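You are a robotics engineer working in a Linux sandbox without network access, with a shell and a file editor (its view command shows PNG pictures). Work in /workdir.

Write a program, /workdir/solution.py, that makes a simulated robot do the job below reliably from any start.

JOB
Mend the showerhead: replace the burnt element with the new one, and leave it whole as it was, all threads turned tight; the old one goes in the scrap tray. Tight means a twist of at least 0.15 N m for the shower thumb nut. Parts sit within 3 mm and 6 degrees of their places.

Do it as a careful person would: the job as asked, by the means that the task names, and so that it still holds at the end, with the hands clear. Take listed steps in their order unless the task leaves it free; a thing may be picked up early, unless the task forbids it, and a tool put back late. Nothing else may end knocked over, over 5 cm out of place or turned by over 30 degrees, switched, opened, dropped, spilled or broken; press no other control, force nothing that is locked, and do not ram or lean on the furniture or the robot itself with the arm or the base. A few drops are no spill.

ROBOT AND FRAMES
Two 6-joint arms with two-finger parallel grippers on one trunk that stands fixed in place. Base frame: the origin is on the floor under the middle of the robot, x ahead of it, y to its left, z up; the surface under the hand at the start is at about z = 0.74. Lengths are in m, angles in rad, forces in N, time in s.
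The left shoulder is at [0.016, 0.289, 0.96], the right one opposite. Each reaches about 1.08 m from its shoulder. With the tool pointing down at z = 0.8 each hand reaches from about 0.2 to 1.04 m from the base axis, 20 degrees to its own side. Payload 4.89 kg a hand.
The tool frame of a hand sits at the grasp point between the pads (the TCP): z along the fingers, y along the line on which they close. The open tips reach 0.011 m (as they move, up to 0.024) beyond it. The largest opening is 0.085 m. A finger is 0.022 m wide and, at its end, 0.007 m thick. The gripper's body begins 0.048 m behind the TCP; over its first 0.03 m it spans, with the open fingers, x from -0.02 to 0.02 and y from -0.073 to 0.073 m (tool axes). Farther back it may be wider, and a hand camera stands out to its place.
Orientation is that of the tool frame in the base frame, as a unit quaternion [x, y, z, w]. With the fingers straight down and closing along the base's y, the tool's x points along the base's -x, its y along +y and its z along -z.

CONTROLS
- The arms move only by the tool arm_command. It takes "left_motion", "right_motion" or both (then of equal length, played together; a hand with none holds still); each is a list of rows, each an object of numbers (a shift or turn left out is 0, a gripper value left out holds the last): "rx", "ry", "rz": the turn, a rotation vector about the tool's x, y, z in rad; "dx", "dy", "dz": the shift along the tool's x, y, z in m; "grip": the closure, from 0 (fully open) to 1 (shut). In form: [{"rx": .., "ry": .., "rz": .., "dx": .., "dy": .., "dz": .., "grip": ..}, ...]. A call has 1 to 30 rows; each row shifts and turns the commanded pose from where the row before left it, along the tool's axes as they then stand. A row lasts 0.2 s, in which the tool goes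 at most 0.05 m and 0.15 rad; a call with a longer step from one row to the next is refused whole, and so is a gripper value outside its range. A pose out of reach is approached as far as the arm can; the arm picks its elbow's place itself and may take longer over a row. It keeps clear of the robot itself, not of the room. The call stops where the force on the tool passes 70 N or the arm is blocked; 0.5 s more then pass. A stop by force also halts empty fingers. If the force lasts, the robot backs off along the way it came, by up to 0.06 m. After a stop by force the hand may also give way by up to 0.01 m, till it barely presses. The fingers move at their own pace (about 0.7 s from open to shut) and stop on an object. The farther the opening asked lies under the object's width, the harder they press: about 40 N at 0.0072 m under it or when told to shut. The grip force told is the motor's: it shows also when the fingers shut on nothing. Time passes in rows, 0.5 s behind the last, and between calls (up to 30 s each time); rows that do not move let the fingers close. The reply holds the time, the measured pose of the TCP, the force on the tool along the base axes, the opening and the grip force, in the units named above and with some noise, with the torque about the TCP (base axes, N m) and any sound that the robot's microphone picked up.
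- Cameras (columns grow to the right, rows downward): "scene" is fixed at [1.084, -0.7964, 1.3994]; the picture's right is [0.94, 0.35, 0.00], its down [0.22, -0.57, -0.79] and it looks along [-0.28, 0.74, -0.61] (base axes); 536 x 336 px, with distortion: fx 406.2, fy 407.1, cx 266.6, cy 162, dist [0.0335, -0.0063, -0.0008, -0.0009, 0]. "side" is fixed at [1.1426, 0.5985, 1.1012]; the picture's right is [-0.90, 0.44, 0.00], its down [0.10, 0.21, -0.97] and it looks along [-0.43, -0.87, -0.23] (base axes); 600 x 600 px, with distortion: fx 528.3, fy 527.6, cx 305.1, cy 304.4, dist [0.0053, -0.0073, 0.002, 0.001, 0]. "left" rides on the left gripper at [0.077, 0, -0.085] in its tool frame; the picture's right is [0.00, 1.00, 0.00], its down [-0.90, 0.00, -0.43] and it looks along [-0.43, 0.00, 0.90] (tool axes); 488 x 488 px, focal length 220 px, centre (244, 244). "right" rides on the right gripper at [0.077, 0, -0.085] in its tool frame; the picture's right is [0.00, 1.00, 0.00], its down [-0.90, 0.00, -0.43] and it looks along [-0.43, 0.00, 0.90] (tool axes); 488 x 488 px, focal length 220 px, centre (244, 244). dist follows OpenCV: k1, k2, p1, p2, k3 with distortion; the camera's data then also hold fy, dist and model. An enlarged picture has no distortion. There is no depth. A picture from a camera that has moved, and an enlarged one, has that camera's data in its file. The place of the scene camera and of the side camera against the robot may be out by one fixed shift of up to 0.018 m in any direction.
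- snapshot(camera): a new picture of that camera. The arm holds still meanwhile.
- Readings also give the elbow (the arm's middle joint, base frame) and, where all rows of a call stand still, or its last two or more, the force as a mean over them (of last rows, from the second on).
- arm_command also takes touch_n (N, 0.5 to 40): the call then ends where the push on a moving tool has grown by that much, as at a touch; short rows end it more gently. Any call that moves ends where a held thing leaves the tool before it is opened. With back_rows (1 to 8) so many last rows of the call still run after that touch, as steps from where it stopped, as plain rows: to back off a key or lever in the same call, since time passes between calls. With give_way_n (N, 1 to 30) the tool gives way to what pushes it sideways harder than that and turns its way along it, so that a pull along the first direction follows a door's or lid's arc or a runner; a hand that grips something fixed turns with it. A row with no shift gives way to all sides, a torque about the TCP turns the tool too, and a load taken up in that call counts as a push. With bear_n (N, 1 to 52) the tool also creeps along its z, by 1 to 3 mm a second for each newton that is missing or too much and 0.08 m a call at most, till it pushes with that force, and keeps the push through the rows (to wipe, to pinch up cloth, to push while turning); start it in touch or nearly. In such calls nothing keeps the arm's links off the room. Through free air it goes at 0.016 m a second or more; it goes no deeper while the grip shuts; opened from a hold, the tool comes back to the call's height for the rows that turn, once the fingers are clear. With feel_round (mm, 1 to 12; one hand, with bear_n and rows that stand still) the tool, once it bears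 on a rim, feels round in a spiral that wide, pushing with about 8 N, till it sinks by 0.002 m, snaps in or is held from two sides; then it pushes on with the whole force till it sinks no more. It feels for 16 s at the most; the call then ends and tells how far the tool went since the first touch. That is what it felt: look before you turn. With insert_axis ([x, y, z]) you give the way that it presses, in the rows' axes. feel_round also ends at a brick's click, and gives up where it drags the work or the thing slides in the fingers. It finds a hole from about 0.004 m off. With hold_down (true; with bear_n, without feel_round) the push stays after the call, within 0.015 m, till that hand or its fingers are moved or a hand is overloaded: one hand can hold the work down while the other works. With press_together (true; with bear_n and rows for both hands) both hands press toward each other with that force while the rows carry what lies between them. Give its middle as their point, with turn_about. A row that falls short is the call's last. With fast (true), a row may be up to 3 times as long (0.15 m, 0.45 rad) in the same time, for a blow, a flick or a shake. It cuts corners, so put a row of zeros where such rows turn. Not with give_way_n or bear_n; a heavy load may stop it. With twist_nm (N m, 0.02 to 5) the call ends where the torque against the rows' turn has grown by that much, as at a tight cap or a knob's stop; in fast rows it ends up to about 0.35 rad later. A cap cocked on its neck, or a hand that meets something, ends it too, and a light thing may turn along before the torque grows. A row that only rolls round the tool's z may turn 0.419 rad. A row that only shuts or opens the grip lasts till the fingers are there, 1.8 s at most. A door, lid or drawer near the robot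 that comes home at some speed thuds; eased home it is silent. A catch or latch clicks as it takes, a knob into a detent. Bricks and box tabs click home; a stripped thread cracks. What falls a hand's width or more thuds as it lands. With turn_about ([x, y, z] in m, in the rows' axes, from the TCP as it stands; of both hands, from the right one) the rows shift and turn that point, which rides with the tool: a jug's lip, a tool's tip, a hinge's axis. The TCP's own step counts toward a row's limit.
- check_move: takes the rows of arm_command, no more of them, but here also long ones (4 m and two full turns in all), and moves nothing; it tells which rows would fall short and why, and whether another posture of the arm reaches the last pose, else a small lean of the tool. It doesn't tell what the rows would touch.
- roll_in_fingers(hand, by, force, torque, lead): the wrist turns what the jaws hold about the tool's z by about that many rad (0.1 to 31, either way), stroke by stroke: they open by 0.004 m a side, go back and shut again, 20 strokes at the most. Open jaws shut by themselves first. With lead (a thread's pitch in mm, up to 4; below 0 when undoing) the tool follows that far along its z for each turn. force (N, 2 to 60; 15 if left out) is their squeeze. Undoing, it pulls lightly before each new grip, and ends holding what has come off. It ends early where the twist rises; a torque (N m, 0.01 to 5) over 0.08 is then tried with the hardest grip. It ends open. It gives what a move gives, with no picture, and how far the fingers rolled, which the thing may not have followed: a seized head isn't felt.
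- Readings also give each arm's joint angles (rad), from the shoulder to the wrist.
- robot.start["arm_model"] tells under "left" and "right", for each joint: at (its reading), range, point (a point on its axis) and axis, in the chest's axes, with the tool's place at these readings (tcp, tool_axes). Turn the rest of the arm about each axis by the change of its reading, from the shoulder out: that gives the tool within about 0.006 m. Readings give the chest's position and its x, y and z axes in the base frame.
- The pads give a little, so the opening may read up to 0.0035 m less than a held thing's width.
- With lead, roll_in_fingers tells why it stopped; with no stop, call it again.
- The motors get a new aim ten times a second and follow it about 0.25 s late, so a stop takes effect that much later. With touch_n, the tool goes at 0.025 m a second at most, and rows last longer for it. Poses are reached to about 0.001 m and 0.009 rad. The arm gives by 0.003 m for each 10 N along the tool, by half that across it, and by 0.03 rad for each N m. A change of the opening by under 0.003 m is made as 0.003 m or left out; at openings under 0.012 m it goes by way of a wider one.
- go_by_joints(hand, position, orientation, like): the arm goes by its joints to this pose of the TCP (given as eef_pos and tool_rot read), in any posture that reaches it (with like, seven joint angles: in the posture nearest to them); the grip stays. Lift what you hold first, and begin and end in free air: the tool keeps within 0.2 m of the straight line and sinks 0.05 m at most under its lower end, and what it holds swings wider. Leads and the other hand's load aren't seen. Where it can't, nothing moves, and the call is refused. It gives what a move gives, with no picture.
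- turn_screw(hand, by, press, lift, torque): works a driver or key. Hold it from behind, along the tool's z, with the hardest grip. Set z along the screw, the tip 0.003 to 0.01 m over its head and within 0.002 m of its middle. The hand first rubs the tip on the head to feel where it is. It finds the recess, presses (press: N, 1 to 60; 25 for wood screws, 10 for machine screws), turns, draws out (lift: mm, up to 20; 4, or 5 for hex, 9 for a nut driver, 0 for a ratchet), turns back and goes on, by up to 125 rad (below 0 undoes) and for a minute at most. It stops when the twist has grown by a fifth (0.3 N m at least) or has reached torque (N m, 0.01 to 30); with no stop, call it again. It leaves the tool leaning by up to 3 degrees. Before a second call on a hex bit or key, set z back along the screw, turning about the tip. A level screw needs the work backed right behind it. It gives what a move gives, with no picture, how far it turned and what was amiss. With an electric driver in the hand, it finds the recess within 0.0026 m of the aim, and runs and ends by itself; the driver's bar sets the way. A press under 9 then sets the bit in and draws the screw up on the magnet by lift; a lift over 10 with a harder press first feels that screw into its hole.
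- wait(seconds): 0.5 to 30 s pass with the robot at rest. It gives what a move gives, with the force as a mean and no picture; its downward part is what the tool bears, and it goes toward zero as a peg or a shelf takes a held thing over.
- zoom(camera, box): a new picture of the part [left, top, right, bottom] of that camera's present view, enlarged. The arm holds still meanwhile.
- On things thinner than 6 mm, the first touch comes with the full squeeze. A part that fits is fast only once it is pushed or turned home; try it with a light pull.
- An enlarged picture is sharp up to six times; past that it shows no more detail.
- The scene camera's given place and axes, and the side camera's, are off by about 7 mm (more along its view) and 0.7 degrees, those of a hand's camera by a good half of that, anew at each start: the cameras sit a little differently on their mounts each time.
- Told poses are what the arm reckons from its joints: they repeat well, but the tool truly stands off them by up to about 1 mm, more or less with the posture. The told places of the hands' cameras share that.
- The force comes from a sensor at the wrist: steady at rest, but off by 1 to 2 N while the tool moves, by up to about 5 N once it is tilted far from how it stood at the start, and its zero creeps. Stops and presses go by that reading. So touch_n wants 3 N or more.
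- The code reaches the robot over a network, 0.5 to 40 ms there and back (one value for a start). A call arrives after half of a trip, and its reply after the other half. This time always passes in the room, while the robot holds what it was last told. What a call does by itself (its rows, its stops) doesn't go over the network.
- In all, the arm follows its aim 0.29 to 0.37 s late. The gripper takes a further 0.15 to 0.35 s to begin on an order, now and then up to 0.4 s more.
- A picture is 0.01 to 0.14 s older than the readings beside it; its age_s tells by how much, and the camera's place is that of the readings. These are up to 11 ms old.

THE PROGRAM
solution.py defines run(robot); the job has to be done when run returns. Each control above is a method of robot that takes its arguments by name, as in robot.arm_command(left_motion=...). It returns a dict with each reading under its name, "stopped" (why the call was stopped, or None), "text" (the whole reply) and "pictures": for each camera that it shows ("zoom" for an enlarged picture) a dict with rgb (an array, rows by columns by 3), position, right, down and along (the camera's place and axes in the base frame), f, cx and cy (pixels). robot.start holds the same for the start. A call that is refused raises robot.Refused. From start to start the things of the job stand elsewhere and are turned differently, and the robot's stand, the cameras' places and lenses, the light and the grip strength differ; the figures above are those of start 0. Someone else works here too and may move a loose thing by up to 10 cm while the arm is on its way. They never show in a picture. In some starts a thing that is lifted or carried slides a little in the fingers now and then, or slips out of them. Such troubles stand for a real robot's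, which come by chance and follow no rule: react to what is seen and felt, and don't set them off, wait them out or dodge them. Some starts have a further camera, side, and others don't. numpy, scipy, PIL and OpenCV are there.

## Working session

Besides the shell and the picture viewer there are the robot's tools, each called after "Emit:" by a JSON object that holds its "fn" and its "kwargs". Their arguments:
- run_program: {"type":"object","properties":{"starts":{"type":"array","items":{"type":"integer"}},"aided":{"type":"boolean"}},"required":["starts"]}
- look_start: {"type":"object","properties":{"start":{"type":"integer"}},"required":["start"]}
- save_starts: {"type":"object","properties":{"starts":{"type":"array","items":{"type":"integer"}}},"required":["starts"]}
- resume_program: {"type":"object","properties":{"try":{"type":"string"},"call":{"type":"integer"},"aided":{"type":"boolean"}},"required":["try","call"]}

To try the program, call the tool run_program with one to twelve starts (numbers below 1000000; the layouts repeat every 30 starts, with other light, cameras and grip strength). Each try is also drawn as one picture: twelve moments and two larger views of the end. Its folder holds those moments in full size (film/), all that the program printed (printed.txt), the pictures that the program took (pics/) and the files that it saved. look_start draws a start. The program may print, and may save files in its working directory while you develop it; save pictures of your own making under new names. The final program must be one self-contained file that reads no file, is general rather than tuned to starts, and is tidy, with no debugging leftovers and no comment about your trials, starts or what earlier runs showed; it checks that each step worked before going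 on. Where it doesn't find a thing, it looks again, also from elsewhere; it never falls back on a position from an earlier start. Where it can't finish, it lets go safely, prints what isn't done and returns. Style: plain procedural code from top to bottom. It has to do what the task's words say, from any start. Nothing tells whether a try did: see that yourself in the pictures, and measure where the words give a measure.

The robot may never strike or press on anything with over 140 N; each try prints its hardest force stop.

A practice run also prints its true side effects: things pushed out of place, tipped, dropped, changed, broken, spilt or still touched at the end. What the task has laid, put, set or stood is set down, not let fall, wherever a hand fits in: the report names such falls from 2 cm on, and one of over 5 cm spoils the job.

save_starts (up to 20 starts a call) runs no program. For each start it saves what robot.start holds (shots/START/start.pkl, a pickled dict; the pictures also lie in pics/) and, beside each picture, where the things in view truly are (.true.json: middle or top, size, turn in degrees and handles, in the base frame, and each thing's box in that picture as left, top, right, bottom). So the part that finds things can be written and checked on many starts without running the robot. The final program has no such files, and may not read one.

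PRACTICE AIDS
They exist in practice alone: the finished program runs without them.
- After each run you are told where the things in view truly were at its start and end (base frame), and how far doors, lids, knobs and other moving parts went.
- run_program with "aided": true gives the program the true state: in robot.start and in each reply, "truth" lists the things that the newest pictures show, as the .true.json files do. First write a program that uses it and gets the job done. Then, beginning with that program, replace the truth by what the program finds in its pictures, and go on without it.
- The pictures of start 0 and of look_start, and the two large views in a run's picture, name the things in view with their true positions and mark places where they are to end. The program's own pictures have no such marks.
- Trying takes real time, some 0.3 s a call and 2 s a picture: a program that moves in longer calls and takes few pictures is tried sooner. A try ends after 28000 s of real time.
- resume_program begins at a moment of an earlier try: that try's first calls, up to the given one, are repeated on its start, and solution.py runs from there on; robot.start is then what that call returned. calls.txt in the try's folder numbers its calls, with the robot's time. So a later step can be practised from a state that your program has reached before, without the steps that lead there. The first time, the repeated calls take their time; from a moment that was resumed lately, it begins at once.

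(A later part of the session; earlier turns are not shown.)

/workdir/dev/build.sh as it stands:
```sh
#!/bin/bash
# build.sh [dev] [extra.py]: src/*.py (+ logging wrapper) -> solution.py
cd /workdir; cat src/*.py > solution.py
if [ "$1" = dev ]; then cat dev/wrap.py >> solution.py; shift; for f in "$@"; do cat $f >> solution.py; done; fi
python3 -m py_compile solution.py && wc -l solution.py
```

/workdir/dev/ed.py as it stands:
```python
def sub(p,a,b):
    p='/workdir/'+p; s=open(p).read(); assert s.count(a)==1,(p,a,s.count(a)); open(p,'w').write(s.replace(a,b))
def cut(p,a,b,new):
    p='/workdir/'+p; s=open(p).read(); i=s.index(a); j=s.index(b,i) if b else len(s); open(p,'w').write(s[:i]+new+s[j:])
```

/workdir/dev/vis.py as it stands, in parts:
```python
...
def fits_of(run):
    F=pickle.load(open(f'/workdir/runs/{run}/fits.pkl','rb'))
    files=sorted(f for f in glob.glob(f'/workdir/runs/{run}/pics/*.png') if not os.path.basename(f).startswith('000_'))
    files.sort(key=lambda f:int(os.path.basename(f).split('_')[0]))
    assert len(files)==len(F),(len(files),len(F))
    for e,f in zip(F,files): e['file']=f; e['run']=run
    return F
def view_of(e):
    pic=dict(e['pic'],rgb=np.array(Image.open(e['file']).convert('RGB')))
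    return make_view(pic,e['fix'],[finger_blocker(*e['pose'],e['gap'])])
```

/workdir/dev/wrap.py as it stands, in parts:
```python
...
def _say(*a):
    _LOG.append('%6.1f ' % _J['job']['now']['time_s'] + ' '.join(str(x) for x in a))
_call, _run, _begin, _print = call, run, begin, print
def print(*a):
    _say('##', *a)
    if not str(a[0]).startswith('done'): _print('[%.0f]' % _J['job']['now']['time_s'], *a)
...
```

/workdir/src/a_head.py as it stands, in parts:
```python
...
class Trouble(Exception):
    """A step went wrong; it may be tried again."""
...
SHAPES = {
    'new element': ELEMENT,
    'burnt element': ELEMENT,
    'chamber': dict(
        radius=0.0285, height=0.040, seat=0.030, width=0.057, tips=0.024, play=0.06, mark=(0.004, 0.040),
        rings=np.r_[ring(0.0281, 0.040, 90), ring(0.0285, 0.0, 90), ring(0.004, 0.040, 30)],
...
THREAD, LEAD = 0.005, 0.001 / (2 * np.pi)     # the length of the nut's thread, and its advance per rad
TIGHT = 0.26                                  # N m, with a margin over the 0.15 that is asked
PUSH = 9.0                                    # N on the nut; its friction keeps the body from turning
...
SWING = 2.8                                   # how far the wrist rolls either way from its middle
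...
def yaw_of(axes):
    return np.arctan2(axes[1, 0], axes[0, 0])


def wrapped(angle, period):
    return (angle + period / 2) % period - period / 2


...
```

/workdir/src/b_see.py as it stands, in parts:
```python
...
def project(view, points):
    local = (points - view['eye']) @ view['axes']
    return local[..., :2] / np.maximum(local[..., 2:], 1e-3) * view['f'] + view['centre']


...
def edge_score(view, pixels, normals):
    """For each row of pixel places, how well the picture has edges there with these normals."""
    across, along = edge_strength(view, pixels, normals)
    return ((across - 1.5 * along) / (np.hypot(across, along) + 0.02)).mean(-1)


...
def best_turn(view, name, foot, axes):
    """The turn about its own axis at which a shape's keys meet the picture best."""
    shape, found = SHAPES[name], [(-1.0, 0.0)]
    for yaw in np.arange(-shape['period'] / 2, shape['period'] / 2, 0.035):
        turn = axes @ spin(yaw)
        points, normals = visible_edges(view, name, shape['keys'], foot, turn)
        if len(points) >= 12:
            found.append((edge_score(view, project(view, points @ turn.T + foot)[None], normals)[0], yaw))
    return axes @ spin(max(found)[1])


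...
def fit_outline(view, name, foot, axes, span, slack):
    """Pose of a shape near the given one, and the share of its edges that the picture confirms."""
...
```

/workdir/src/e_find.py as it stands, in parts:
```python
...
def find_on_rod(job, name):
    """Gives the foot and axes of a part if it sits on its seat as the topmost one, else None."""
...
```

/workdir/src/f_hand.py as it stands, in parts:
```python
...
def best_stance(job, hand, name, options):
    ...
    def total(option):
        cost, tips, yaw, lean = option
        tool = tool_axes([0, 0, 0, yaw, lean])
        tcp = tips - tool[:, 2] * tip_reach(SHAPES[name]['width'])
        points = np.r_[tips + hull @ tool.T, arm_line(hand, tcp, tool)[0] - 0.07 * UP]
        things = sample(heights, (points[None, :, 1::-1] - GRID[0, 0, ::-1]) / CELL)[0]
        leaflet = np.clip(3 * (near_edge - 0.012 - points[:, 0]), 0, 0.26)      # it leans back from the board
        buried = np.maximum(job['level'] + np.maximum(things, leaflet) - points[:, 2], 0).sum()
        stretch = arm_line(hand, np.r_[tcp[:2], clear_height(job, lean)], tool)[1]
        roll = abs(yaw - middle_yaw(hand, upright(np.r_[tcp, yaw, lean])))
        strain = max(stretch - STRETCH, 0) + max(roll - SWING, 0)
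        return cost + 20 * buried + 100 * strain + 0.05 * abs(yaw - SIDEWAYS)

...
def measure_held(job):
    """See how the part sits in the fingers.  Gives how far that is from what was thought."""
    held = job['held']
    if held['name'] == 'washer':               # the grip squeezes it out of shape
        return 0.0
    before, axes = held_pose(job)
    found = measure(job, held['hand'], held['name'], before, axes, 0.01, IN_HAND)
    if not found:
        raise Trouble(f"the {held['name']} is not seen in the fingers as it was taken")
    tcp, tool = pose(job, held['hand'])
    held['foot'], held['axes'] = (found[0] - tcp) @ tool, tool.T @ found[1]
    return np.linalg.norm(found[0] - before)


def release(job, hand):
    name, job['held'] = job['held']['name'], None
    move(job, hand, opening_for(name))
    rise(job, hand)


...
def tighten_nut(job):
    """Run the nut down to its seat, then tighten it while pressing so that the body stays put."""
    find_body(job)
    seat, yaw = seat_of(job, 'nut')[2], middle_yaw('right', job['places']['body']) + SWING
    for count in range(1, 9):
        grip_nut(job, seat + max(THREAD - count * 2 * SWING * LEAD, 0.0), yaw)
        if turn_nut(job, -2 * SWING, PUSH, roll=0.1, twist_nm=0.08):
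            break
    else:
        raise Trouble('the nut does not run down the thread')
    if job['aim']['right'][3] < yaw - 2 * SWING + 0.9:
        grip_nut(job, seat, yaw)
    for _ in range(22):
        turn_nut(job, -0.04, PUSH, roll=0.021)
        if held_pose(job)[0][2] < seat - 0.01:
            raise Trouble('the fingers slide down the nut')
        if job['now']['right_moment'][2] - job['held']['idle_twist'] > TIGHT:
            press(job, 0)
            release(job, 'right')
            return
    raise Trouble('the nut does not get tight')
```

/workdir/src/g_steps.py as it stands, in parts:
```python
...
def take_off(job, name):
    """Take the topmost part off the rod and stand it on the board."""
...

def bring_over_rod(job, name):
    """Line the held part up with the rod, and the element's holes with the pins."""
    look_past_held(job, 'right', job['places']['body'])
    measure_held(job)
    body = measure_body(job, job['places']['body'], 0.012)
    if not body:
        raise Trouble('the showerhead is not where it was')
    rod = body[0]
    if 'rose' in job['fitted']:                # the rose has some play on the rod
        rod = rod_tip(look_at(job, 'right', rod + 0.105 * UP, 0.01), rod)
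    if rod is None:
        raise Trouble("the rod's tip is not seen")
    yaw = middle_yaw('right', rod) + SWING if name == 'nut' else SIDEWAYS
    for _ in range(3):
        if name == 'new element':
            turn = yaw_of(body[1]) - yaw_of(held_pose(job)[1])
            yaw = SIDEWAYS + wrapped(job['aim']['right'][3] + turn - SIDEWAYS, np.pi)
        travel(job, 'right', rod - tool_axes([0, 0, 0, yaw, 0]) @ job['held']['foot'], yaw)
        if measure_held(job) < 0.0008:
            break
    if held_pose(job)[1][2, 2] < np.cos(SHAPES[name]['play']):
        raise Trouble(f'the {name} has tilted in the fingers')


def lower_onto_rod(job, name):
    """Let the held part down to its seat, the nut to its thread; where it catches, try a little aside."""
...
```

View /workdir/m.png

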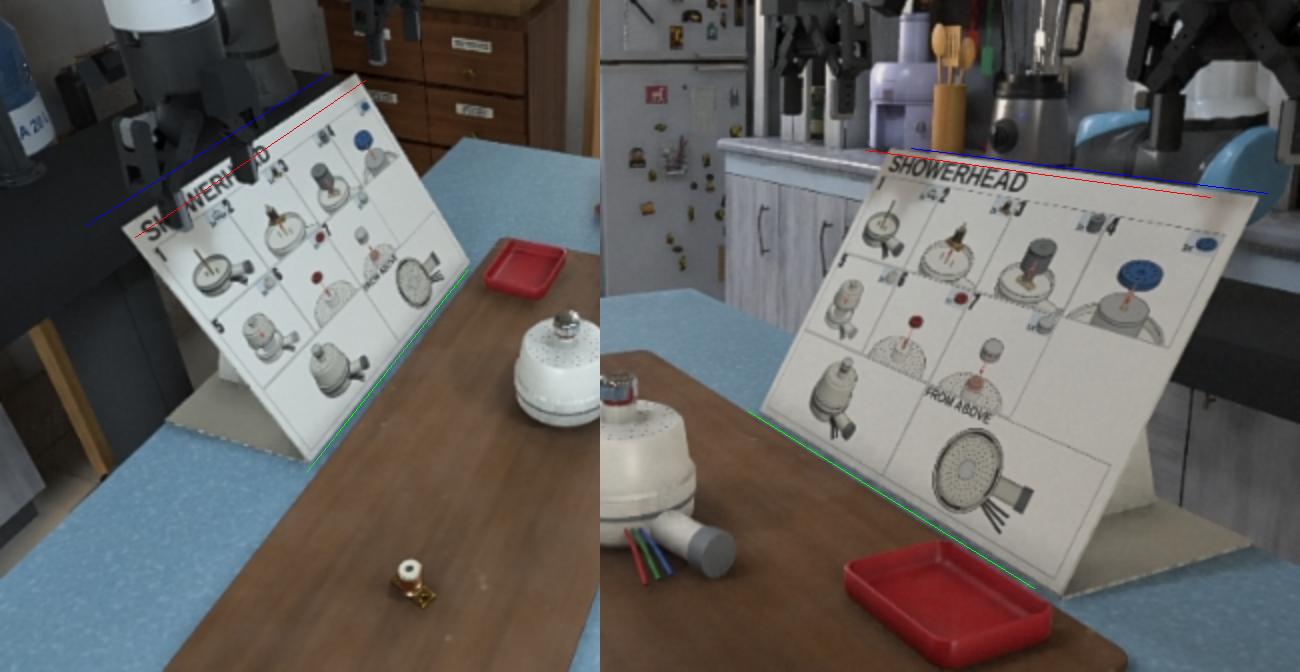

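```bash
cd /workdir; export PYTHONPATH=$PYTHONPATH:/workdir:/workdir/dev; python3 - <<'E'
from ed import *
sub('src/f_hand.py',"np.clip(3 * (near_edge","np.clip(2 * (near_edge")
sub('src/b_see.py','''        if len(points) >= 12:
            found.append((edge_score(view, project(view, points @ turn.T + foot)[None], normals)[0], yaw))
''','''        if len(points) >= 12:
            score = edge_score(view, project(view, points @ turn.T + foot)[None], normals)[0]
            found.append((score * np.sqrt(len(points)), yaw))
''')
E
cat > dev/t_yaw.py <<'E'
from vis import *
from multiprocessing import Pool
cv2.setNumThreads(1)
N={'new element':'new element','burnt element':'burnt element','body':'showerhead body'}
def work(r):
    out=[]
    for e in fits_of(r):
        for f in e['fits']:
            t=e['truth'].get(N.get(f['name']))
            if not t or f['result'][2]<.42: continue
            if f['name']=='body' and not e.get('open',True): continue
            v=view_of(e); foot,axes=f['result'][:2]
            if f['name']!='body' and np.linalg.norm(foot[:2]-t['centre'][:2])>.003: continue
            if f['name']=='body' and any(x['foot_top_z'][0]>.77 and x['foot_top_z'][0]<.83 for k,x in e['truth'].items() if k in('heating chamber','water spreader','spray rose')): continue
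            new=fit_outline(v,f['name'],*f['guess'],f['span'],f['slack'])
            d=lambda a:np.degrees(wrapped(yaw_of(a)-np.radians(t['yaw']),np.pi))
            out.append((r,e['n'],f['name'],'held' if e['gap']<.03 else 'rod' if foot[2]>.77 else '',d(axes),d(new[1]),new[2]))
    return out
if __name__=='__main__':
    R=sum(Pool(2).map(work,sorted(os.path.basename(d) for p in sys.argv[1:] for d in glob.glob('runs/%s_*'%p)),1),[])
    for k in sorted(set(x[2:4] for x in R)):
        A=np.array([x[4:] for x in R if x[2:4]==k]); print(k,len(A),'old',np.sort(abs(A[:,0]))[-4:].round(1),'new',np.sort(abs(A[:,1]))[-4:].round(1),'q',np.sort(A[:,2])[:3].round(2))
    for x in R:
        if abs(x[5])>3: print(x)
E
time python3 dev/t_yaw.py 025 023 020
```

```text
('body', '') 88 old [81.6 82.1 85.5 85.5] new [81.6 82.1 85.5 85.5] q [0.6  0.6  0.64]
('body', 'held') 31 old [1.9 2.1 2.1 2.6] new [1.9 2.1 2.1 2.6] q [0.57 0.72 0.72]
('burnt element', '') 37 old [1.2 1.2 1.2 1.2] new [1.2 1.2 1.2 1.2] q [0.65 0.65 0.66]
('burnt element', 'rod') 29 old [1.6 1.6 1.7 2.4] new [1.6 1.6 1.7 2.4] q [0.53 0.58 0.59]
('new element', '') 50 old [1.6 1.7 1.8 2. ] new [1.6 1.6 1.7 2. ] q [0.48 0.51 0.54]
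('new element', 'held') 71 old [ 1.9  2.1  2.2 79.9] new [1.9 2.  2.1 2.2] q [0.69 0.69 0.77]
('new element', 'rod') 29 old [1.4 1.6 1.6 1.7] new [1.4 1.6 1.6 1.7] q [0.63 0.63 0.65]
('020_start30', 168, 'body', '', np.float64(18.099932341962887), np.float64(18.267669616890057), np.float64(0.6486486486486487))
('020_start30', 214, 'body', '', np.float64(-74.7922015033449), np.float64(-75.95505045091126), np.float64(0.6006944444444444))
('020_start30', 228, 'body', '', np.float64(-71.91777587184687), np.float64(-71.91777621963733), np.float64(0.6013513513513513))
('020_start33', 213, 'body', '', np.float64(-21.562495360968757), np.float64(-21.562497982327717), np.float64(0.7713310580204779))
('020_start35', 214, 'body', '', np.float64(-85.47735190571765), np.float64(-85.47735170873152), np.float64(0.7552447552447552))
('020_start38', 214, 'body', '', np.float64(5.5518128733734455), np.float64(5.551811939661532), np.float64(0.6860068259385665))
('020_start38', 228, 'body', '', np.float64(6.394113530686236), np.float64(6.48885261693679), np.float64(0.7466216216216216))
('020_start41', 233, 'body', '', np.float64(-68.36704536989798), np.float64(-68.36704587338235), np.float64(0.717687074829932))
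('020_start43', 212, 'body', '', np.float64(-15.835787975077611), np.float64(-15.835787582266997), np.float64(0.7773972602739726))
('020_start45', 212, 'body', '', np.float64(-65.55377919503366), np.float64(-65.55377895967288), np.float64(0.7386759581881533))
('020_start45', 226, 'body', '', np.float64(-67.10351964063668), np.float64(-66.93879959271412), np.float64(0.7594501718213058))
('020_start45', 243, 'body', '', np.float64(-81.56518015711139), np.float64(-81.56518035149041), np.float64(0.8243243243243243))
('020_start46', 222, 'body', '', np.float64(-13.198323474542477), np.float64(-13.198322841326952), np.float64(0.7310344827586207))
('020_start47', 211, 'body', '', np.float64(12.836767217118942), np.float64(12.836766704305006), np.float64(0.6441281138790036))
('020_start48', 212, 'body', '', np.float64(-55.604423446090436), np.float64(-55.60442397266539), np.float64(0.7397260273972602))
('023_start2', 258, 'body', '', np.float64(72.26279058213112), np.float64(72.26279058213112), np.float64(0.71875))
('023_start3', 234, 'body', '', np.float64(-59.033751739507046), np.float64(-59.033751739507046), np.float64(0.6725352112676056))
('023_start3', 252, 'body', '', np.float64(-76.01435039509335), np.float64(-76.01435039509335), np.float64(0.7804054054054054))
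('023_start31', 233, 'body', '', np.float64(3.028033296168568), np.float64(3.028033296168568), np.float64(0.686411149825784))
('023_start4', 232, 'body', '', np.float64(15.127193548621023), np.float64(15.127193548621023), np.float64(0.7275862068965517))
('023_start5', 292, 'body', '', np.float64(-44.36141579026432), np.float64(-44.36141579026432), np.float64(0.7465753424657534))
('023_start6', 235, 'body', '', np.float64(-40.720071538983795), np.float64(-40.720071538983795), np.float64(0.7337883959044369))
('025_start100', 274, 'body', '', np.float64(74.88081214629183), np.float64(74.88081214629183), np.float64(0.6993006993006993))
('025_start102', 244, 'body', '', np.float64(82.14792733115665), np.float64(82.14792733115665), np.float64(0.7279151943462897))
('025_start103', 266, 'body', '', np.float64(68.46600457961473), np.float64(68.46600457961473), np.float64(0.7727272727272727))
('025_start103', 284, 'body', '', np.float64(3.46735663056189), np.float64(3.46735663056189), np.float64(0.7871621621621622))
('025_start104', 251, 'body', '', np.float64(25.591105884734798), np.float64(25.591105884734798), np.float64(0.8020477815699659))
('025_start105', 232, 'body', '', np.float64(68.38852887448598), np.float64(68.38852887448598), np.float64(0.6923076923076923))
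('025_start106', 255, 'body', '', np.float64(11.04169135085684), np.float64(11.04169135085684), np.float64(0.7594501718213058))
('025_start107', 234, 'body', '', np.float64(13.92067600010305), np.float64(13.92067600010305), np.float64(0.7083333333333334))
('025_start108', 232, 'body', '', np.float64(11.078914007158746), np.float64(11.078914007158746), np.float64(0.6866197183098591))
('025_start96', 233, 'body', '', np.float64(-43.05946477218307), np.float64(-43.05946477218307), np.float64(0.7))
('025_start97', 234, 'body', '', np.float64(-36.61083098906865), np.float64(-36.61083098906865), np.float64(0.759581881533101))
('025_start99', 234, 'body', '', np.float64(85.46026692397415), np.float64(85.46026692397415), np.float64(0.7686832740213523))
real	2m1.859s
user	3m58.696s
sys	0m1.337s
```

```bash
cd /workdir; export PYTHONPATH=$PYTHONPATH:/workdir:/workdir/dev; python3 - <<'E'
from ed import *
sub('src/f_hand.py','''    return np.linalg.norm(found[0] - before)
''','''    turn = wrapped(yaw_of(found[1]) - yaw_of(axes), np.pi) if 'element' in held['name'] else 0.0
    return max(np.linalg.norm(found[0] - before), 0.017 * abs(turn))
''')
sub('src/g_steps.py','''and the element's holes with the pins."""''','''and the element's holes with the pins.  Gives the pins' yaw."""''')
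sub('src/g_steps.py','''        raise Trouble(f'the {name} has tilted in the fingers')
''','''        raise Trouble(f'the {name} has tilted in the fingers')
    return yaw_of(body[1])
''')
sub('src/g_steps.py','''    bring_over_rod(job, name)
    lower_onto_rod(job, name)
    release(job, 'right')
    if name != 'nut' and not find_on_rod(job, name):
        raise Trouble(f'the {name} is not seen on its seat')
''','''    pins = bring_over_rod(job, name)
    lower_onto_rod(job, name)
    release(job, 'right')
    found = name == 'nut' or find_on_rod(job, name)
    if not found:
        raise Trouble(f'the {name} is not seen on its seat')
    if name == 'new element' and abs(wrapped(yaw_of(found[1]) - pins, np.pi)) > 0.15:
        take_off(job, name)
        raise Trouble(f'the {name} sat beside its pins')
''')
sub('src/f_hand.py',"yaw - 2 * SWING + 0.9:","yaw - 2 * SWING + 1.1:")
sub('src/f_hand.py',"for _ in range(22):","for _ in range(27):")
sub('src/a_head.py',"TIGHT = 0.26 ","TIGHT = 0.27 ")
E
cat dev/x_drop2.py; grep -h "##" runs/025_start99/log.txt | sed -n 10,20p; n=$(grep -n "rose is not between" runs/025_start99/log.txt | cut -d: -f1); sed -n "$((n-6)),$((n+30))p" runs/025_start99/log.txt | cut -c1-200
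```

```text
# forced drops, photographed from above and from three sides
def _run(robot):
    job = begin(robot); seed = int(abs(robot.start['pictures']['right']['rgb'].astype(int).sum())); rng = np.random.default_rng(seed)
    attempt(job, calibrate); attempt(job, find_tray)
    mode = ['rose', 'spreader', 'chamber', 'none'][int(robot.start['right_eef_pos'][0] * 1e4) % 4]
    _print('mode', mode)
    def photos(name):
        move(job, 'right', 0.085); move(job, 'right', shifted(job['aim']['right'], z=0.04))
        survey(job); t = _TRUE.get(_NAMES[name]); _FITS[-1]['tag'] = ('survey', name)
        if not t: _print(name, 'not in view'); return None
        c = np.array(t['centre']); guess = c + np.r_[rng.normal(0, .005, 2), 0]
        def go(cam, z):
            p = cam[:2] - [0, .077]; k = min(REACH / span_from('right', p), 1); p = BASES['right'] + (p - BASES['right']) * k
            travel(job, 'right', np.maximum(p, [.64, -9]), z=z)
        go(guess, job['level'] + .21); look_at(job, 'right', guess, SHAPES[name]['radius'] * 1.25 + .03); _FITS[-1]['tag'] = ('above', name); n = _J['n']
        flat = t['tilt'] < 3 and t['foot_top_z'][0] < .75 and t['foot_top_z'][0] > .745
        if not flat:
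            for d in ((.09, 0), (0, .09), (-.09, 0)):
                go(c + [*d, 0], max(job['level'] + .155, t['foot_top_z'][1] + .05)); look_at(job, 'right', c, SHAPES[name]['radius'] * 1.25 + .015); _FITS[-1]['tag'] = ('side', name)
        _print(name, 'c%d' % n, 'at %s z %s tilt %s' % ((c[:2] - job['places']['body'][:2]) * 1e3, t['foot_top_z'], t['tilt']))
        return dict(t, flat=flat, foot=np.r_[c[:2], t['foot_top_z'][0]], seated=t['tilt'] < 2 and np.linalg.norm(c[:2] - job['places']['body'][:2]) < .004 and abs(t['foot_top_z'][0] - seat_of(job, name)[2]) < .002)
    def drop(name, place, lean):
        travel(job, 'right', place, lean=lean, z=clear_height(job) + .01 * (lean > 0))
        job['held'] = None
        move(job, 'right', opening_for(name)); move(job, 'right', np.r_[job['aim']['right'][:2], job['aim']['right'][2] + .02, SIDEWAYS, 0])
    def one(job, name):
        spot = free_spot(job, name); body = job['places']['body']
        if name == 'nut': find_on_rod(job, name); undo_nut(job)
        else:
            found = find_on_rod(job, name)
            if not found: return
            grasp(job, 'right', name, *found, spot)
        if name == mode:
            for k in range(5):
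                move(job, 'right', shifted(job['aim']['right'], z=rng.uniform(.045, .08)), step=.015); move(job, 'right', shifted(job['aim']['right'], *rng.normal(0, .002 + .001 * k, 2)))
                job['held'] = None; move(job, 'right', opening_for(name)); t = photos(name)
                if not t or not t['seated']: break
                grasp(job, 'right', name, seat_of(job, name), np.eye(3), None)
            job['stop'] = not t or np.linalg.norm(t['foot'][:2] - body[:2]) < .07
            job['fitted'].remove(name); return
        lift(job)
        if name == 'rose' and mode != 'none': set_down(job, spot); return
        for k in range(2):
            u = rng.uniform(.55, 1) if k == 0 else 1
            drop(name, body + (spot - body) * u, rng.uniform(0, .35) if k == 0 else rng.uniform(.5, .85))
            t = photos(name)
            if not t: return
            job['places'][name] = t['foot']
            if not t['flat'] or k == 1 or span_from('right', t['foot']) > REACH or name == 'washer': return
            grasp(job, 'right', name, t['foot'], np.eye(3), t['foot'], (SIDEWAYS, 0.0)); lift(job)
    for name in ['nut', 'washer', 'rose', 'spreader', 'chamber', 'burnt element']:
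        try: one(job, name)
        except Trouble as e: print('trouble', e); put_back(job)
        if job.get('stop'): break
    if not job.get('stop'):
        name = 'new element'
        foot, axes = within_reach(job, name); grasp(job, 'right', name, foot, axes, foot); lift(job); drop(name, foot, rng.uniform(0, .4)); photos(name)
 354.1 ## done: fit the new element
 394.3 ## done: fit the chamber
 430.9 ## done: fit the spreader
 449.2 ## trouble: the rose is not between the fingers
 493.3 ## done: fit the rose
 525.9 ## done: fit the washer
 577.2 ## done: fit the nut
 710.0 ## done: tighten the nut
 721.7 ## done: check that it is whole
 758.7 ## done: scrap the burnt element
 442.8 c298 arm 1 r [ 825.8 -293.4  902.5] [-90.   -0.3] F [0.  0.7 0.3] Mz 0.02 gap 0.0465 f 0.1
 443.8 c299 go_ 0 r [ 825.8 -293.4  902.5] [-90.   -0.2] F [-0.1  0.7  0.5] Mz 0.02 gap 0.0465 f 0.1
 444.9 c300 arm 2 r [ 826.1 -294.1  836.8] [-90.    0.2] F [-0.1  0.6  0.5] Mz 0.02 gap 0.0465 f 0.1
 446.2 c301 arm 3 touch_n r [ 825.8 -294.   823.5] [-90.    0.1] F [-0.1  0.1  0.6] Mz 0.02 gap 0.0465 f 0.1
 447.7 c302 arm 1 r [ 825.8 -294.   823.5] [-90.    0.1] F [-0.3 -0.2  1.1] Mz 0.02 gap 0.026 f 28.4
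 449.2 c303 arm 9 r [ 826.1 -294.4  878.5] [-90.    0.1] F [ 0.  -0.1 -0.2] Mz 0.0 gap 0.0 f 22.8 stopped in row 5 (right hand): the held thing left the tool; the commanded pose is now the measured on
 449.2 ## trouble: the rose is not between the fingers
 450.7 c304 arm 1 r [ 826.1 -294.4  878.4] [-90.    0.1] F [ 0.1 -0.1  0.1] Mz 0.0 gap 0.045 f 0.0
 451.6 c305 arm 1 r [ 825.7 -294.1  901.8] [-90.    0.1] F [ 0.3 -0.2 -0.3] Mz 0.01 gap 0.045 f 0.0
 453.3 c306 arm 5 r [ 766.6 -116.   902.8] [-90.   0.] F [0.3 0.  0.7] Mz 0.02 gap 0.045 f 0.0
 454.2 c307 go_ 0 r [ 765.9 -116.   902.1] [-90.    0.1] F [0.2 0.1 0.5] Mz 0.02 gap 0.045 f 0.0
 454.2 c308   fit body q 0.81 [ 765.7 -115.9  747.1] moved [-0.4  0.1  0. ] yaw -18.1 tilt 0.0  t 0.3
 454.2 c309   fit rose q 0.00 [ 765.7 -115.9  781.1] moved [0. 0. 0.] yaw 0.0 tilt 0.0 err [-61.3 179.1  33.1] yaw 111 tilt 0 t 0.0
 456.1 c310 arm 1 r [ 765.9 -116.1  902.4] [-90.    0.1] F [0.1 0.1 0.5] Mz 0.01 gap 0.0849 f 0.1
 459.2 c311 arm 12 r [ 759.9 -149.6 1156.4] [-0.1 -0. ] F [ 0.4 -0.4 -0.1] Mz 0.0 gap 0.0849 f 0.0
 460.1 c312 go_ 0 r [ 759.8 -149.5 1156.8] [-0.1  0.1] F [ 0.5 -0.2 -0.2] Mz 0.0 gap 0.0849 f 0.0
 461.1 c314 arm 1 r [ 759.7 -149.5 1156.8] [-0.1  0.1] F [ 0.5 -0.4  0. ] Mz -0.01 gap 0.0849 f 0.0
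 462.1 c315 go_ 0 r [ 759.7 -149.5 1156.8] [-0.1  0.1] F [ 0.7 -0.2  0. ] Mz -0.01 gap 0.0849 f 0.1
 462.1    candidates rose [ 823.8 -292. ] [723.1 -40.9]
 465.5 c317 arm 12 r [ 823.9 -292.2  903.3] [-89.9  -0.2] F [-0.4  0.2  0.4] Mz 0.0 gap 0.0849 f 0.0
 466.4 c318 go_ 0 r [ 823.6 -291.7  902.2] [-89.9  -0.3] F [-0.1  0.2  0.3] Mz 0.01 gap 0.0849 f 0.2
 466.4 c319   fit rose q 0.99 [ 826.6 -294.5  747.1] moved [ 2.7 -2.6 -0. ] yaw 21.0 tilt 0.0 err [-0.4  0.5 -0.9] yaw 111 tilt 0 t 0.1
 468.4 c320 arm 1 r [ 823.6 -291.8  901.8] [-89.9   0.2] F [-0.1  0.1  0.8] Mz 0.01 gap 0.0456 f 0.0
 469.3 c321 go_ 0 r [ 826.7 -294.2  902.1] [-89.9   0.2] F [-0.5  0.3  0.2] Mz 0.01 gap 0.0456 f 0.1
 470.4 c322 arm 2 r [ 826.  -294.6  837.1] [-89.8   0.1] F [ 0.3 -0.1  0.8] Mz 0.02 gap 0.0456 f 0.0
 471.7 c323 arm 3 touch_n r [ 825.9 -294.7  823.2] [-89.8   0.1] F [0.2 0.7 1. ] Mz 0.02 gap 0.0456 f 0.0
 473.9 c324 arm 1 r [ 826.4 -294.1  823.3] [-89.8   0.2] F [0.  0.3 1.3] Mz 0.02 gap 0.026 f 29.0
 476.5 c325 arm 9 r [ 826.5 -293.9  947.5] [-89.8   0.1] F [ 0.6  0.1 -1. ] Mz -0.01 gap 0.026 f 28.8
 477.8 c326 arm 3 r [ 765.9 -225.8  947.8] [-89.8   0.1] F [ 0.5 -0.1 -0.3] Mz 0.0 gap 0.026 f 28.2
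 478.7 c327 go_ 0 r [ 765.8 -225.8  947.6] [-89.8   0.1] F [ 0.2 -0.6 -0.6] Mz 0.0 gap 0.026 f 28.7
 478.7 c328   fit rose q 0.68 [ 765.8 -226.2  871.5] moved [-0.2 -0.   0.1] yaw 21.1 tilt 0.0 err [-0.2 -0.2 -0.5] yaw 111 tilt 0 t 0.1
 478.7 c329   fit body q 0.65 [ 766.  -115.9  747.1] moved [ 0.3 -0.1 -0. ] yaw -7.8 tilt 0.0  t 0.3
 480.4 c330 arm 3 r [ 766.2 -115.7  947.6] [-89.8   0.1] F [ 0.3  0.2 -0.3] Mz 0.0 gap 0.026 f 28.8
 481.3 c331 go_ 0 r [ 766.1 -115.7  947.3] [-89.8   0.1] F [ 0.6 -0.3 -0.2] Mz 0.0 gap 0.026 f 28.9
 481.3 c332   fit rose q 0.68 [ 766.  -116.1  871.2] moved [-0.  -0.1  0. ] yaw 21.1 tilt 0.1 err [ 0.  -0.1 -0.8] yaw 111 tilt 0 t 0.1
 488.2 c333 arm 30 touch_n r [ 766.4 -115.8  860.4] [-89.8   0.1] F [0.  0.  0.6] Mz 0.0 gap 0.026 f 29.2
 489.3 c334 arm 2 touch_n r [ 766.2 -115.4  857. ] [-89.8   0.2] F [-0.9 -0.3  4.5] Mz -0.01 gap 0.026 f 28.9
```

```bash
cd /workdir; cat > dev/x_drop3.py <<'E'

# ================= experiment: the whole job, with the fingers opened at random moments of a carry
_lift0, _call1, _begin1, _X = lift, call, begin, dict(n=0, k=None, lost=0)
class _Enough(Exception): pass
def begin(robot):
    _X['rng'] = np.random.default_rng(int(robot.start['pictures']['right']['rgb'].astype(int).sum()))
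    _X['when'] = set(_X['rng'].choice(15, 4, replace=False).tolist())
    return _begin1(robot)
def lift(job):
    _X['k'] = int(_X['rng'].integers(2, 19)) if _X['n'] in _X['when'] else None
    if job['held']['name'] == 'nut' and _X['k']: _X['k'] += int(_X['rng'].integers(0, 15))
    _X['n'] += 1
    _lift0(job)
def call(job, control, **a):
    if job['now']['time_s'] > 2300 or sum('was not found' in l for l in _LOG) > 1: raise _Enough
    if _X['k'] is not None and job['held'] and control == 'arm_command':
        rows = a[job['held']['hand'] + '_motion']
        if 'touch_n' in a: _X['k'] = None; _X['when'].add(_X['n'])
        elif _X['k'] < len(rows):
            rows[_X['k']]['grip'] = float(1 - (SHAPES[job['held']['name']]['width'] + .012) / .085)
            _X['k'] = None; _say('## forced drop', job['held']['name'])
        else: _X['k'] -= len(rows)
    return _call1(job, control, **a)
_run1 = _run
def _run(robot):
    try: _run1(robot)
    except _Enough: _print('cut short')
_print0 = print
def print(*a):
    _print0(*[str(x).replace('is not between the fingers', 'lost').replace('trouble:', '')[:90] for x in a])
E
dev/build.sh dev dev/x_drop3.py
```

```text
1500 solution.py
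```

Emit:
{"fn": "run_program", "kwargs": {"starts": [120,121,122,123,124,125,127,129,130,131,133,139], "aided": true}}

```text
start 120: the program ran to its end; ended at 1231 s after 795 calls; force stops 0; side effects: none; picture: runs/026_start120/film.png
truly, at the start (base frame, m): showerhead body middle [0.86, -0.097, 0.802], turned 105.0 degrees; new element middle [0.822, -0.428, 0.764], turned 159.0 degrees; spray rose middle [0.869, -0.133, 0.814], turned 105.0 degrees; red sealing washer middle [0.869, -0.133, 0.848], turned 105.0 degrees; shower thumb nut middle [0.869, -0.133, 0.859], turned 105.0 degrees; shower scrap top [0.735, 0.09, 0.752], turned 90.0 degrees; scrap tray middle [0.735, 0.09, 0.759], turned 90.0 degrees; showerhead leaflet middle [0.548, -0.112, 0.873], turned 90.0 degrees; red t-shirt middle [0.874, 0.358, 0.772], its own corners (two of the hem, then the upper outer ends) [[0.892, 0.366, 0.761], [0.871, 0.372, 0.741], [0.855, 0.297, 0.741], [0.849, 0.462, 0.747]], the middle of its top edge [0.811, 0.361, 0.741], 19% lying open; repair board middle [0.82, -0.2, 0.744], turned 90.0 degrees
truly, at the end (base frame, m): showerhead body middle [0.861, -0.097, 0.802], turned 104.0 degrees; new element middle [0.87, -0.133, 0.794], turned 103.0 degrees; spray rose middle [0.869, -0.133, 0.814], turned 104.0 degrees; red sealing washer middle [0.869, -0.133, 0.848], turned 101.0 degrees; shower thumb nut middle [0.869, -0.133, 0.859], turned 20.0 degrees; burnt element middle [0.735, 0.092, 0.768], turned 112.0 degrees; shower scrap top [0.735, 0.091, 0.752], turned 90.0 degrees
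[139]  the nut lost
[234]  the spreader lost
[654]  the spreader lost
[735]  the spreader lost
end at 1231.0 calls 795

start 121: the program ran to its end; ended at 825 s after 561 calls; force stops 0; side effects: none; picture: runs/026_start121/film.png
truly, at the start (base frame, m): showerhead body middle [0.867, -0.155, 0.802], turned 110.0 degrees; new element middle [0.647, -0.348, 0.764], turned -20.0 degrees; spray rose middle [0.88, -0.19, 0.814], turned 110.0 degrees; red sealing washer middle [0.88, -0.19, 0.848], turned 110.0 degrees; shower thumb nut middle [0.88, -0.19, 0.859], turned 110.0 degrees; shower scrap top [0.695, 0.154, 0.752], turned 89.0 degrees; showerhead leaflet middle [0.503, -0.15, 0.873], turned 90.0 degrees; scrap tray middle [0.695, 0.154, 0.759], turned 89.0 degrees; repair board middle [0.776, -0.137, 0.744], turned 89.0 degrees
truly, at the end (base frame, m): showerhead body middle [0.867, -0.156, 0.802], turned 109.0 degrees; new element middle [0.879, -0.191, 0.794], turned -72.0 degrees; spray rose middle [0.879, -0.191, 0.814], turned 110.0 degrees; red sealing washer middle [0.879, -0.191, 0.848], turned 109.0 degrees; shower thumb nut middle [0.88, -0.191, 0.859], turned -109.0 degrees; burnt element middle [0.695, 0.155, 0.768], turned 112.0 degrees; shower scrap top [0.695, 0.154, 0.752], turned 89.0 degrees; showerhead leaflet middle [0.503, -0.15, 0.873], turned 90.0 degrees
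[224]  the spreader lost
[372]  the chamber lost
[442]  the spreader lost
[466]  the spreader lost
[489]  the spreader lost
end at 824.7 calls 561

start 122: the program ran to its end; ended at 974 s after 640 calls; force stops 0; side effects: none; picture: runs/026_start122/film.png
truly, at the start (base frame, m): showerhead body middle [0.769, -0.102, 0.802], turned 76.0 degrees; new element middle [0.745, -0.263, 0.764], turned 64.0 degrees; spray rose middle [0.76, -0.138, 0.814], turned 76.0 degrees; red sealing washer middle [0.76, -0.138, 0.848], turned 76.0 degrees; shower thumb nut middle [0.76, -0.138, 0.859], turned 76.0 degrees; shower scrap top [0.704, 0.242, 0.752], turned 90.0 degrees; showerhead leaflet middle [0.501, -0.075, 0.873], turned 91.0 degrees; scrap tray middle [0.704, 0.242, 0.759], turned 90.0 degrees
truly, at the end (base frame, m): showerhead body middle [0.775, -0.092, 0.802], turned 75.0 degrees; new element middle [0.765, -0.128, 0.794], turned 75.0 degrees; spray rose middle [0.765, -0.128, 0.814], turned 73.0 degrees; red sealing washer middle [0.765, -0.127, 0.848], turned 67.0 degrees; shower thumb nut middle [0.765, -0.128, 0.859], turned -111.0 degrees; burnt element middle [0.703, 0.244, 0.768], turned 68.0 degrees; shower scrap top [0.705, 0.242, 0.752], turned 90.0 degrees
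[139]  the nut lost
[237]  the spreader lost
[307]  the burnt element lost
[407]  the fingers met something on their way to the burnt element
end at 973.5 calls 640

start 123: the program ran to its end; ended at 1521 s after 966 calls; force stops 0; side effects: none; picture: runs/026_start123/film.png
truly, at the start (base frame, m): showerhead body middle [0.863, -0.161, 0.802], turned 95.0 degrees; new element middle [0.754, -0.134, 0.764], turned -29.0 degrees; spray rose middle [0.866, -0.197, 0.814], turned 95.0 degrees; red sealing washer middle [0.866, -0.197, 0.848], turned 95.0 degrees; shower thumb nut middle [0.866, -0.197, 0.859], turned 95.0 degrees; shower scrap top [0.693, 0.203, 0.752], turned 90.0 degrees; showerhead leaflet middle [0.501, -0.085, 0.873], turned 89.0 degrees; scrap tray middle [0.693, 0.203, 0.759], turned 90.0 degrees
truly, at the end (base frame, m): showerhead body middle [0.864, -0.16, 0.802], turned 96.0 degrees; new element middle [0.868, -0.197, 0.794], turned -85.0 degrees; spray rose middle [0.868, -0.197, 0.814], turned 99.0 degrees; red sealing washer middle [0.869, -0.197, 0.848], turned 99.0 degrees; shower thumb nut middle [0.868, -0.197, 0.859], turned -116.0 degrees; burnt element middle [0.613, -0.058, 0.759], turned 17.0 degrees; shower scrap top [0.693, 0.204, 0.752], turned 90.0 degrees; scrap tray middle [0.693, 0.204, 0.759], turned 90.0 degrees; showerhead leaflet middle [0.501, -0.085, 0.873], turned 89.0 degrees; repair board middle [0.777, -0.087, 0.744], turned 90.0 degrees; red t-shirt middle [0.824, 0.457, 0.772], its own corners (two of the hem, then the upper outer ends) [[0.842, 0.466, 0.761], [0.821, 0.472, 0.741], [0.805, 0.397, 0.741], [0.8, 0.562, 0.747]], the middle of its top edge [0.762,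 0.461, 0.741], 19% lying open
[175]  the washer lost
[383]  the chamber lost
[423]  the fingers met something on their way to the chamber
[446]  the chamber lost
[542]  the rose lost
[832]  the burnt element lost
[950]  the burnt element lost
[1224]  the burnt element was not found
[1521]  the burnt element was not found
cut short
end at 1520.7 calls 966

start 124: the program ran to its end; ended at 829 s after 557 calls; force stops 0; side effects: none; picture: runs/026_start124/film.png
truly, at the start (base frame, m): showerhead body middle [0.73, -0.12, 0.802], turned 127.0 degrees; new element middle [0.737, -0.311, 0.764], turned -59.0 degrees; spray rose middle [0.753, -0.149, 0.814], turned 127.0 degrees; red sealing washer middle [0.753, -0.149, 0.848], turned 127.0 degrees; shower thumb nut middle [0.753, -0.149, 0.859], turned 127.0 degrees; shower scrap top [0.702, 0.143, 0.752], turned 89.0 degrees; scrap tray middle [0.702, 0.143, 0.759], turned 89.0 degrees; showerhead leaflet middle [0.503, -0.15, 0.873], turned 90.0 degrees
truly, at the end (base frame, m): showerhead body middle [0.731, -0.118, 0.802], turned 125.0 degrees; new element middle [0.752, -0.148, 0.794], turned -55.0 degrees; spray rose middle [0.753, -0.147, 0.814], turned 125.0 degrees; red sealing washer middle [0.752, -0.148, 0.848], turned 111.0 degrees; shower thumb nut middle [0.753, -0.148, 0.859], turned 39.0 degrees; burnt element middle [0.701, 0.144, 0.768], turned 113.0 degrees; shower scrap top [0.702, 0.144, 0.752], turned 89.0 degrees; showerhead leaflet middle [0.503, -0.15, 0.873], turned 90.0 degrees
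[139]  the nut lost
[264]  the chamber lost
[491]  the washer lost
[522]  the washer lost
[553]  the washer lost
end at 829.0 calls 557

start 125: the program ran to its end; ended at 1799 s after 1149 calls; force stops 0; side effects: none; picture: runs/026_start125/film.png
truly, at the start (base frame, m): showerhead body middle [0.768, -0.226, 0.802], turned 117.0 degrees; new element middle [0.713, -0.387, 0.764], turned -58.0 degrees; spray rose middle [0.785, -0.259, 0.814], turned 117.0 degrees; red sealing washer middle [0.785, -0.259, 0.848], turned 117.0 degrees; shower thumb nut middle [0.785, -0.259, 0.859], turned 117.0 degrees; shower scrap top [0.737, 0.055, 0.752], turned 91.0 degrees; showerhead leaflet middle [0.547, -0.217, 0.873], turned 91.0 degrees; scrap tray middle [0.737, 0.055, 0.759], turned 91.0 degrees
truly, at the end (base frame, m): showerhead body middle [0.77, -0.226, 0.802], turned 117.0 degrees; new element middle [0.787, -0.259, 0.794], turned -64.0 degrees; spray rose middle [0.787, -0.258, 0.814], turned 112.0 degrees; red sealing washer middle [0.787, -0.259, 0.848], turned 110.0 degrees; shower thumb nut middle [0.787, -0.259, 0.859], turned 21.0 degrees; burnt element middle [0.704, -0.137, 0.759], turned 4.0 degrees; shower scrap top [0.737, 0.055, 0.752], turned 91.0 degrees; showerhead leaflet middle [0.547, -0.217, 0.873], turned 91.0 degrees
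[134]  the nut lost
[416]  the chamber lost
[496]  the spreader lost
[831]  the burnt element lost
[925]  the fingers met something on their way to the burnt element
[1032]  the burnt element lost
[1461]  the fingers met something on their way to the burnt element
[1780]  the burnt element was not found
[1799] not done: scrap the burnt element
end at 1798.6 calls 1149

start 127: the program ran to its end; ended at 1053 s after 701 calls; force stops 0; side effects: none; picture: runs/026_start127/film.png
truly, at the start (base frame, m): showerhead body middle [0.803, -0.143, 0.802], turned 107.0 degrees; new element middle [0.864, -0.402, 0.764], turned -154.0 degrees; spray rose middle [0.814, -0.178, 0.814], turned 107.0 degrees; red sealing washer middle [0.814, -0.178, 0.848], turned 107.0 degrees; shower thumb nut middle [0.814, -0.178, 0.859], turned 107.0 degrees; shower scrap top [0.739, 0.099, 0.752], turned 91.0 degrees; scrap tray middle [0.739, 0.099, 0.759], turned 91.0 degrees; showerhead leaflet middle [0.553, -0.2, 0.873], turned 90.0 degrees
truly, at the end (base frame, m): showerhead body middle [0.805, -0.143, 0.802], turned 107.0 degrees; new element middle [0.817, -0.178, 0.794], turned 107.0 degrees; spray rose middle [0.817, -0.178, 0.814], turned 112.0 degrees; red sealing washer middle [0.816, -0.179, 0.848], turned 116.0 degrees; shower thumb nut middle [0.816, -0.179, 0.859], turned 126.0 degrees; burnt element middle [0.739, 0.1, 0.768], turned 112.0 degrees; shower scrap top [0.739, 0.099, 0.752], turned 91.0 degrees; showerhead leaflet middle [0.553, -0.2, 0.873], turned 90.0 degrees
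[197]  the rose lost
[286]  the rose lost
[594]  the nut lost
[627]  the nut lost
end at 1053.0 calls 701

start 129: the program ran to its end; ended at 546 s after 389 calls; force stops 0; side effects: none; picture: runs/026_start129/film.png
truly, at the start (base frame, m): showerhead body middle [0.746, -0.085, 0.802], turned 121.0 degrees; new element middle [0.705, -0.31, 0.764], turned -128.0 degrees; spray rose middle [0.765, -0.116, 0.814], turned 121.0 degrees; red sealing washer middle [0.765, -0.116, 0.848], turned 121.0 degrees; shower thumb nut middle [0.765, -0.116, 0.859], turned 121.0 degrees; shower scrap top [0.694, 0.157, 0.752], turned 91.0 degrees; showerhead leaflet middle [0.5, -0.175, 0.873], turned 89.0 degrees; scrap tray middle [0.694, 0.157, 0.759], turned 91.0 degrees; red t-shirt middle [0.824, 0.408, 0.772], its own corners (two of the hem, then the upper outer ends) [[0.842, 0.416, 0.761], [0.821, 0.422, 0.741], [0.805, 0.347, 0.741], [0.799, 0.512, 0.747]], the middle of its top edge [0.761, 0.411, 0.741], 19% lying open
truly, at the end (base frame, m): showerhead body middle [0.746, -0.085, 0.802], turned 121.0 degrees; new element middle [0.705, -0.31, 0.764], turned -128.0 degrees; heating chamber middle [0.765, -0.116, 0.798], turned 121.0 degrees; water spreader middle [0.774, -0.158, 0.807], turned 130.0 degrees; spray rose middle [0.828, -0.294, 0.78], turned 121.0 degrees; red sealing washer middle [0.774, 0.051, 0.75], turned 119.0 degrees; shower thumb nut middle [0.686, -0.235, 0.756], turned -17.0 degrees; shower scrap top [0.694, 0.157, 0.752], turned 91.0 degrees; showerhead leaflet middle [0.5, -0.175, 0.873], turned 89.0 degrees; repair board middle [0.786, -0.131, 0.744], turned 91.0 degrees; scrap tray middle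 [0.694, 0.157, 0.759], turned 91.0 degrees
[224]  the spreader lost
[380]  the spreader was not found
[546]  the spreader was not found
cut short
end at 545.9 calls 389

start 130: the program ran to its end; ended at 995 s after 690 calls; force stops 0; side effects: none; picture: runs/026_start130/film.png
truly, at the start (base frame, m): showerhead body middle [0.855, -0.443, 0.802], turned 84.0 degrees; new element middle [0.73, -0.453, 0.764], turned 116.0 degrees; spray rose middle [0.851, -0.48, 0.814], turned 84.0 degrees; red sealing washer middle [0.851, -0.48, 0.848], turned 84.0 degrees; shower thumb nut middle [0.851, -0.48, 0.859], turned 84.0 degrees; shower scrap top [0.735, 0.04, 0.752], turned 90.0 degrees; scrap tray middle [0.735, 0.04, 0.759], turned 90.0 degrees; showerhead leaflet middle [0.553, -0.25, 0.873], turned 90.0 degrees
truly, at the end (base frame, m): showerhead body middle [0.856, -0.444, 0.802], turned 84.0 degrees; new element middle [0.853, -0.481, 0.794], turned 85.0 degrees; spray rose middle [0.853, -0.481, 0.814], turned -131.0 degrees; red sealing washer middle [0.853, -0.481, 0.848], turned 81.0 degrees; shower thumb nut middle [0.852, -0.481, 0.859], turned -133.0 degrees; burnt element middle [0.735, 0.04, 0.768], turned 68.0 degrees; shower scrap top [0.735, 0.04, 0.752], turned 90.0 degrees; showerhead leaflet middle [0.553, -0.25, 0.873], turned 90.0 degrees
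[185]  the rose lost
[336]  the chamber lost
[411]  the new element lost
[443]  the new element lost
[512]  the chamber lost
end at 995.1 calls 690

start 131: the program ran to its end; ended at 866 s after 615 calls; force stops 0; side effects: none; picture: runs/026_start131/film.png
truly, at the start (base frame, m): showerhead body middle [0.832, -0.112, 0.802], turned 95.0 degrees; new element middle [0.786, -0.303, 0.764], turned -17.0 degrees; spray rose middle [0.835, -0.149, 0.814], turned 95.0 degrees; red sealing washer middle [0.835, -0.149, 0.848], turned 95.0 degrees; shower thumb nut middle [0.835, -0.149, 0.859], turned 95.0 degrees; shower scrap top [0.688, 0.125, 0.752], turned 91.0 degrees; scrap tray middle [0.688, 0.125, 0.759], turned 91.0 degrees; showerhead leaflet middle [0.503, -0.15, 0.873], turned 90.0 degrees
truly, at the end (base frame, m): showerhead body middle [0.832, -0.112, 0.802], turned 95.0 degrees; new element middle [0.835, -0.149, 0.794], turned -85.0 degrees; spray rose middle [0.835, -0.149, 0.814], turned 85.0 degrees; red sealing washer middle [0.698, -0.493, 0.75], turned 96.0 degrees; shower thumb nut middle [0.749, -0.295, 0.756], turned 39.0 degrees; burnt element middle [0.686, -0.132, 0.764], turned 113.0 degrees; shower scrap top [0.688, 0.125, 0.752], turned 91.0 degrees; showerhead leaflet middle [0.503, -0.15, 0.873], turned 90.0 degrees
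[144]  the nut lost
[427]  the spreader lost
[493]  the rose lost
[604]  the fingers met something on their way to the rose
[688]  the fingers met something on their way to the rose
[774]  the rose lost
[861]  the rose lost
[866] not done: fit the rose; fit the washer; fit the nut; tighten the nut; check that it is whole; scrap 
end at 865.9 calls 615

start 133: the program ran to its end; ended at 768 s after 508 calls; force stops 0; side effects: none; picture: runs/026_start133/film.png
truly, at the start (base frame, m): showerhead body middle [0.862, -0.187, 0.802], turned 79.0 degrees; new element middle [0.704, -0.278, 0.764], turned 43.0 degrees; spray rose middle [0.855, -0.224, 0.814], turned 79.0 degrees; red sealing washer middle [0.855, -0.224, 0.848], turned 79.0 degrees; shower thumb nut middle [0.855, -0.224, 0.859], turned 79.0 degrees; shower scrap top [0.747, 0.099, 0.752], turned 91.0 degrees; showerhead leaflet middle [0.548, -0.209, 0.873], turned 91.0 degrees; scrap tray middle [0.747, 0.099, 0.759], turned 91.0 degrees
truly, at the end (base frame, m): showerhead body middle [0.862, -0.189, 0.802], turned 78.0 degrees; new element middle [0.854, -0.224, 0.794], turned 77.0 degrees; spray rose middle [0.854, -0.225, 0.814], turned 73.0 degrees; red sealing washer middle [0.854, -0.225, 0.848], turned 73.0 degrees; shower thumb nut middle [0.854, -0.225, 0.859], turned -142.0 degrees; burnt element middle [0.747, 0.1, 0.768], turned 68.0 degrees; shower scrap top [0.747, 0.099, 0.752], turned 91.0 degrees; showerhead leaflet middle [0.548, -0.209, 0.873], turned 91.0 degrees
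[196]  the rose lost
[221]  the rose lost
[391]  the chamber lost
end at 768.3 calls 508

start 139: the program ran to its end; ended at 1222 s after 792 calls; force stops 0; side effects: none; picture: runs/026_start139/film.png
truly, at the start (base frame, m): showerhead body middle [0.754, -0.12, 0.802], turned 68.0 degrees; new element middle [0.667, -0.271, 0.764], turned 71.0 degrees; spray rose middle [0.741, -0.154, 0.814], turned 68.0 degrees; red sealing washer middle [0.741, -0.154, 0.848], turned 68.0 degrees; shower thumb nut middle [0.741, -0.154, 0.859], turned 68.0 degrees; shower scrap top [0.692, 0.215, 0.752], turned 91.0 degrees; showerhead leaflet middle [0.503, -0.05, 0.873], turned 90.0 degrees; scrap tray middle [0.692, 0.215, 0.759], turned 91.0 degrees
truly, at the end (base frame, m): showerhead body middle [0.755, -0.12, 0.802], turned 70.0 degrees; new element middle [0.742, -0.154, 0.794], turned 69.0 degrees; spray rose middle [0.743, -0.155, 0.814], turned 69.0 degrees; red sealing washer middle [0.743, -0.154, 0.848], turned 68.0 degrees; shower thumb nut middle [0.742, -0.155, 0.859], turned -148.0 degrees; burnt element middle [0.696, 0.214, 0.768], turned 67.0 degrees; shower scrap top [0.693, 0.215, 0.752], turned 91.0 degrees
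[262]  the chamber lost
[306]  the chamber lost
[596]  the chamber was not found
[931]  the washer lost
end at 1221.8 calls 792
```

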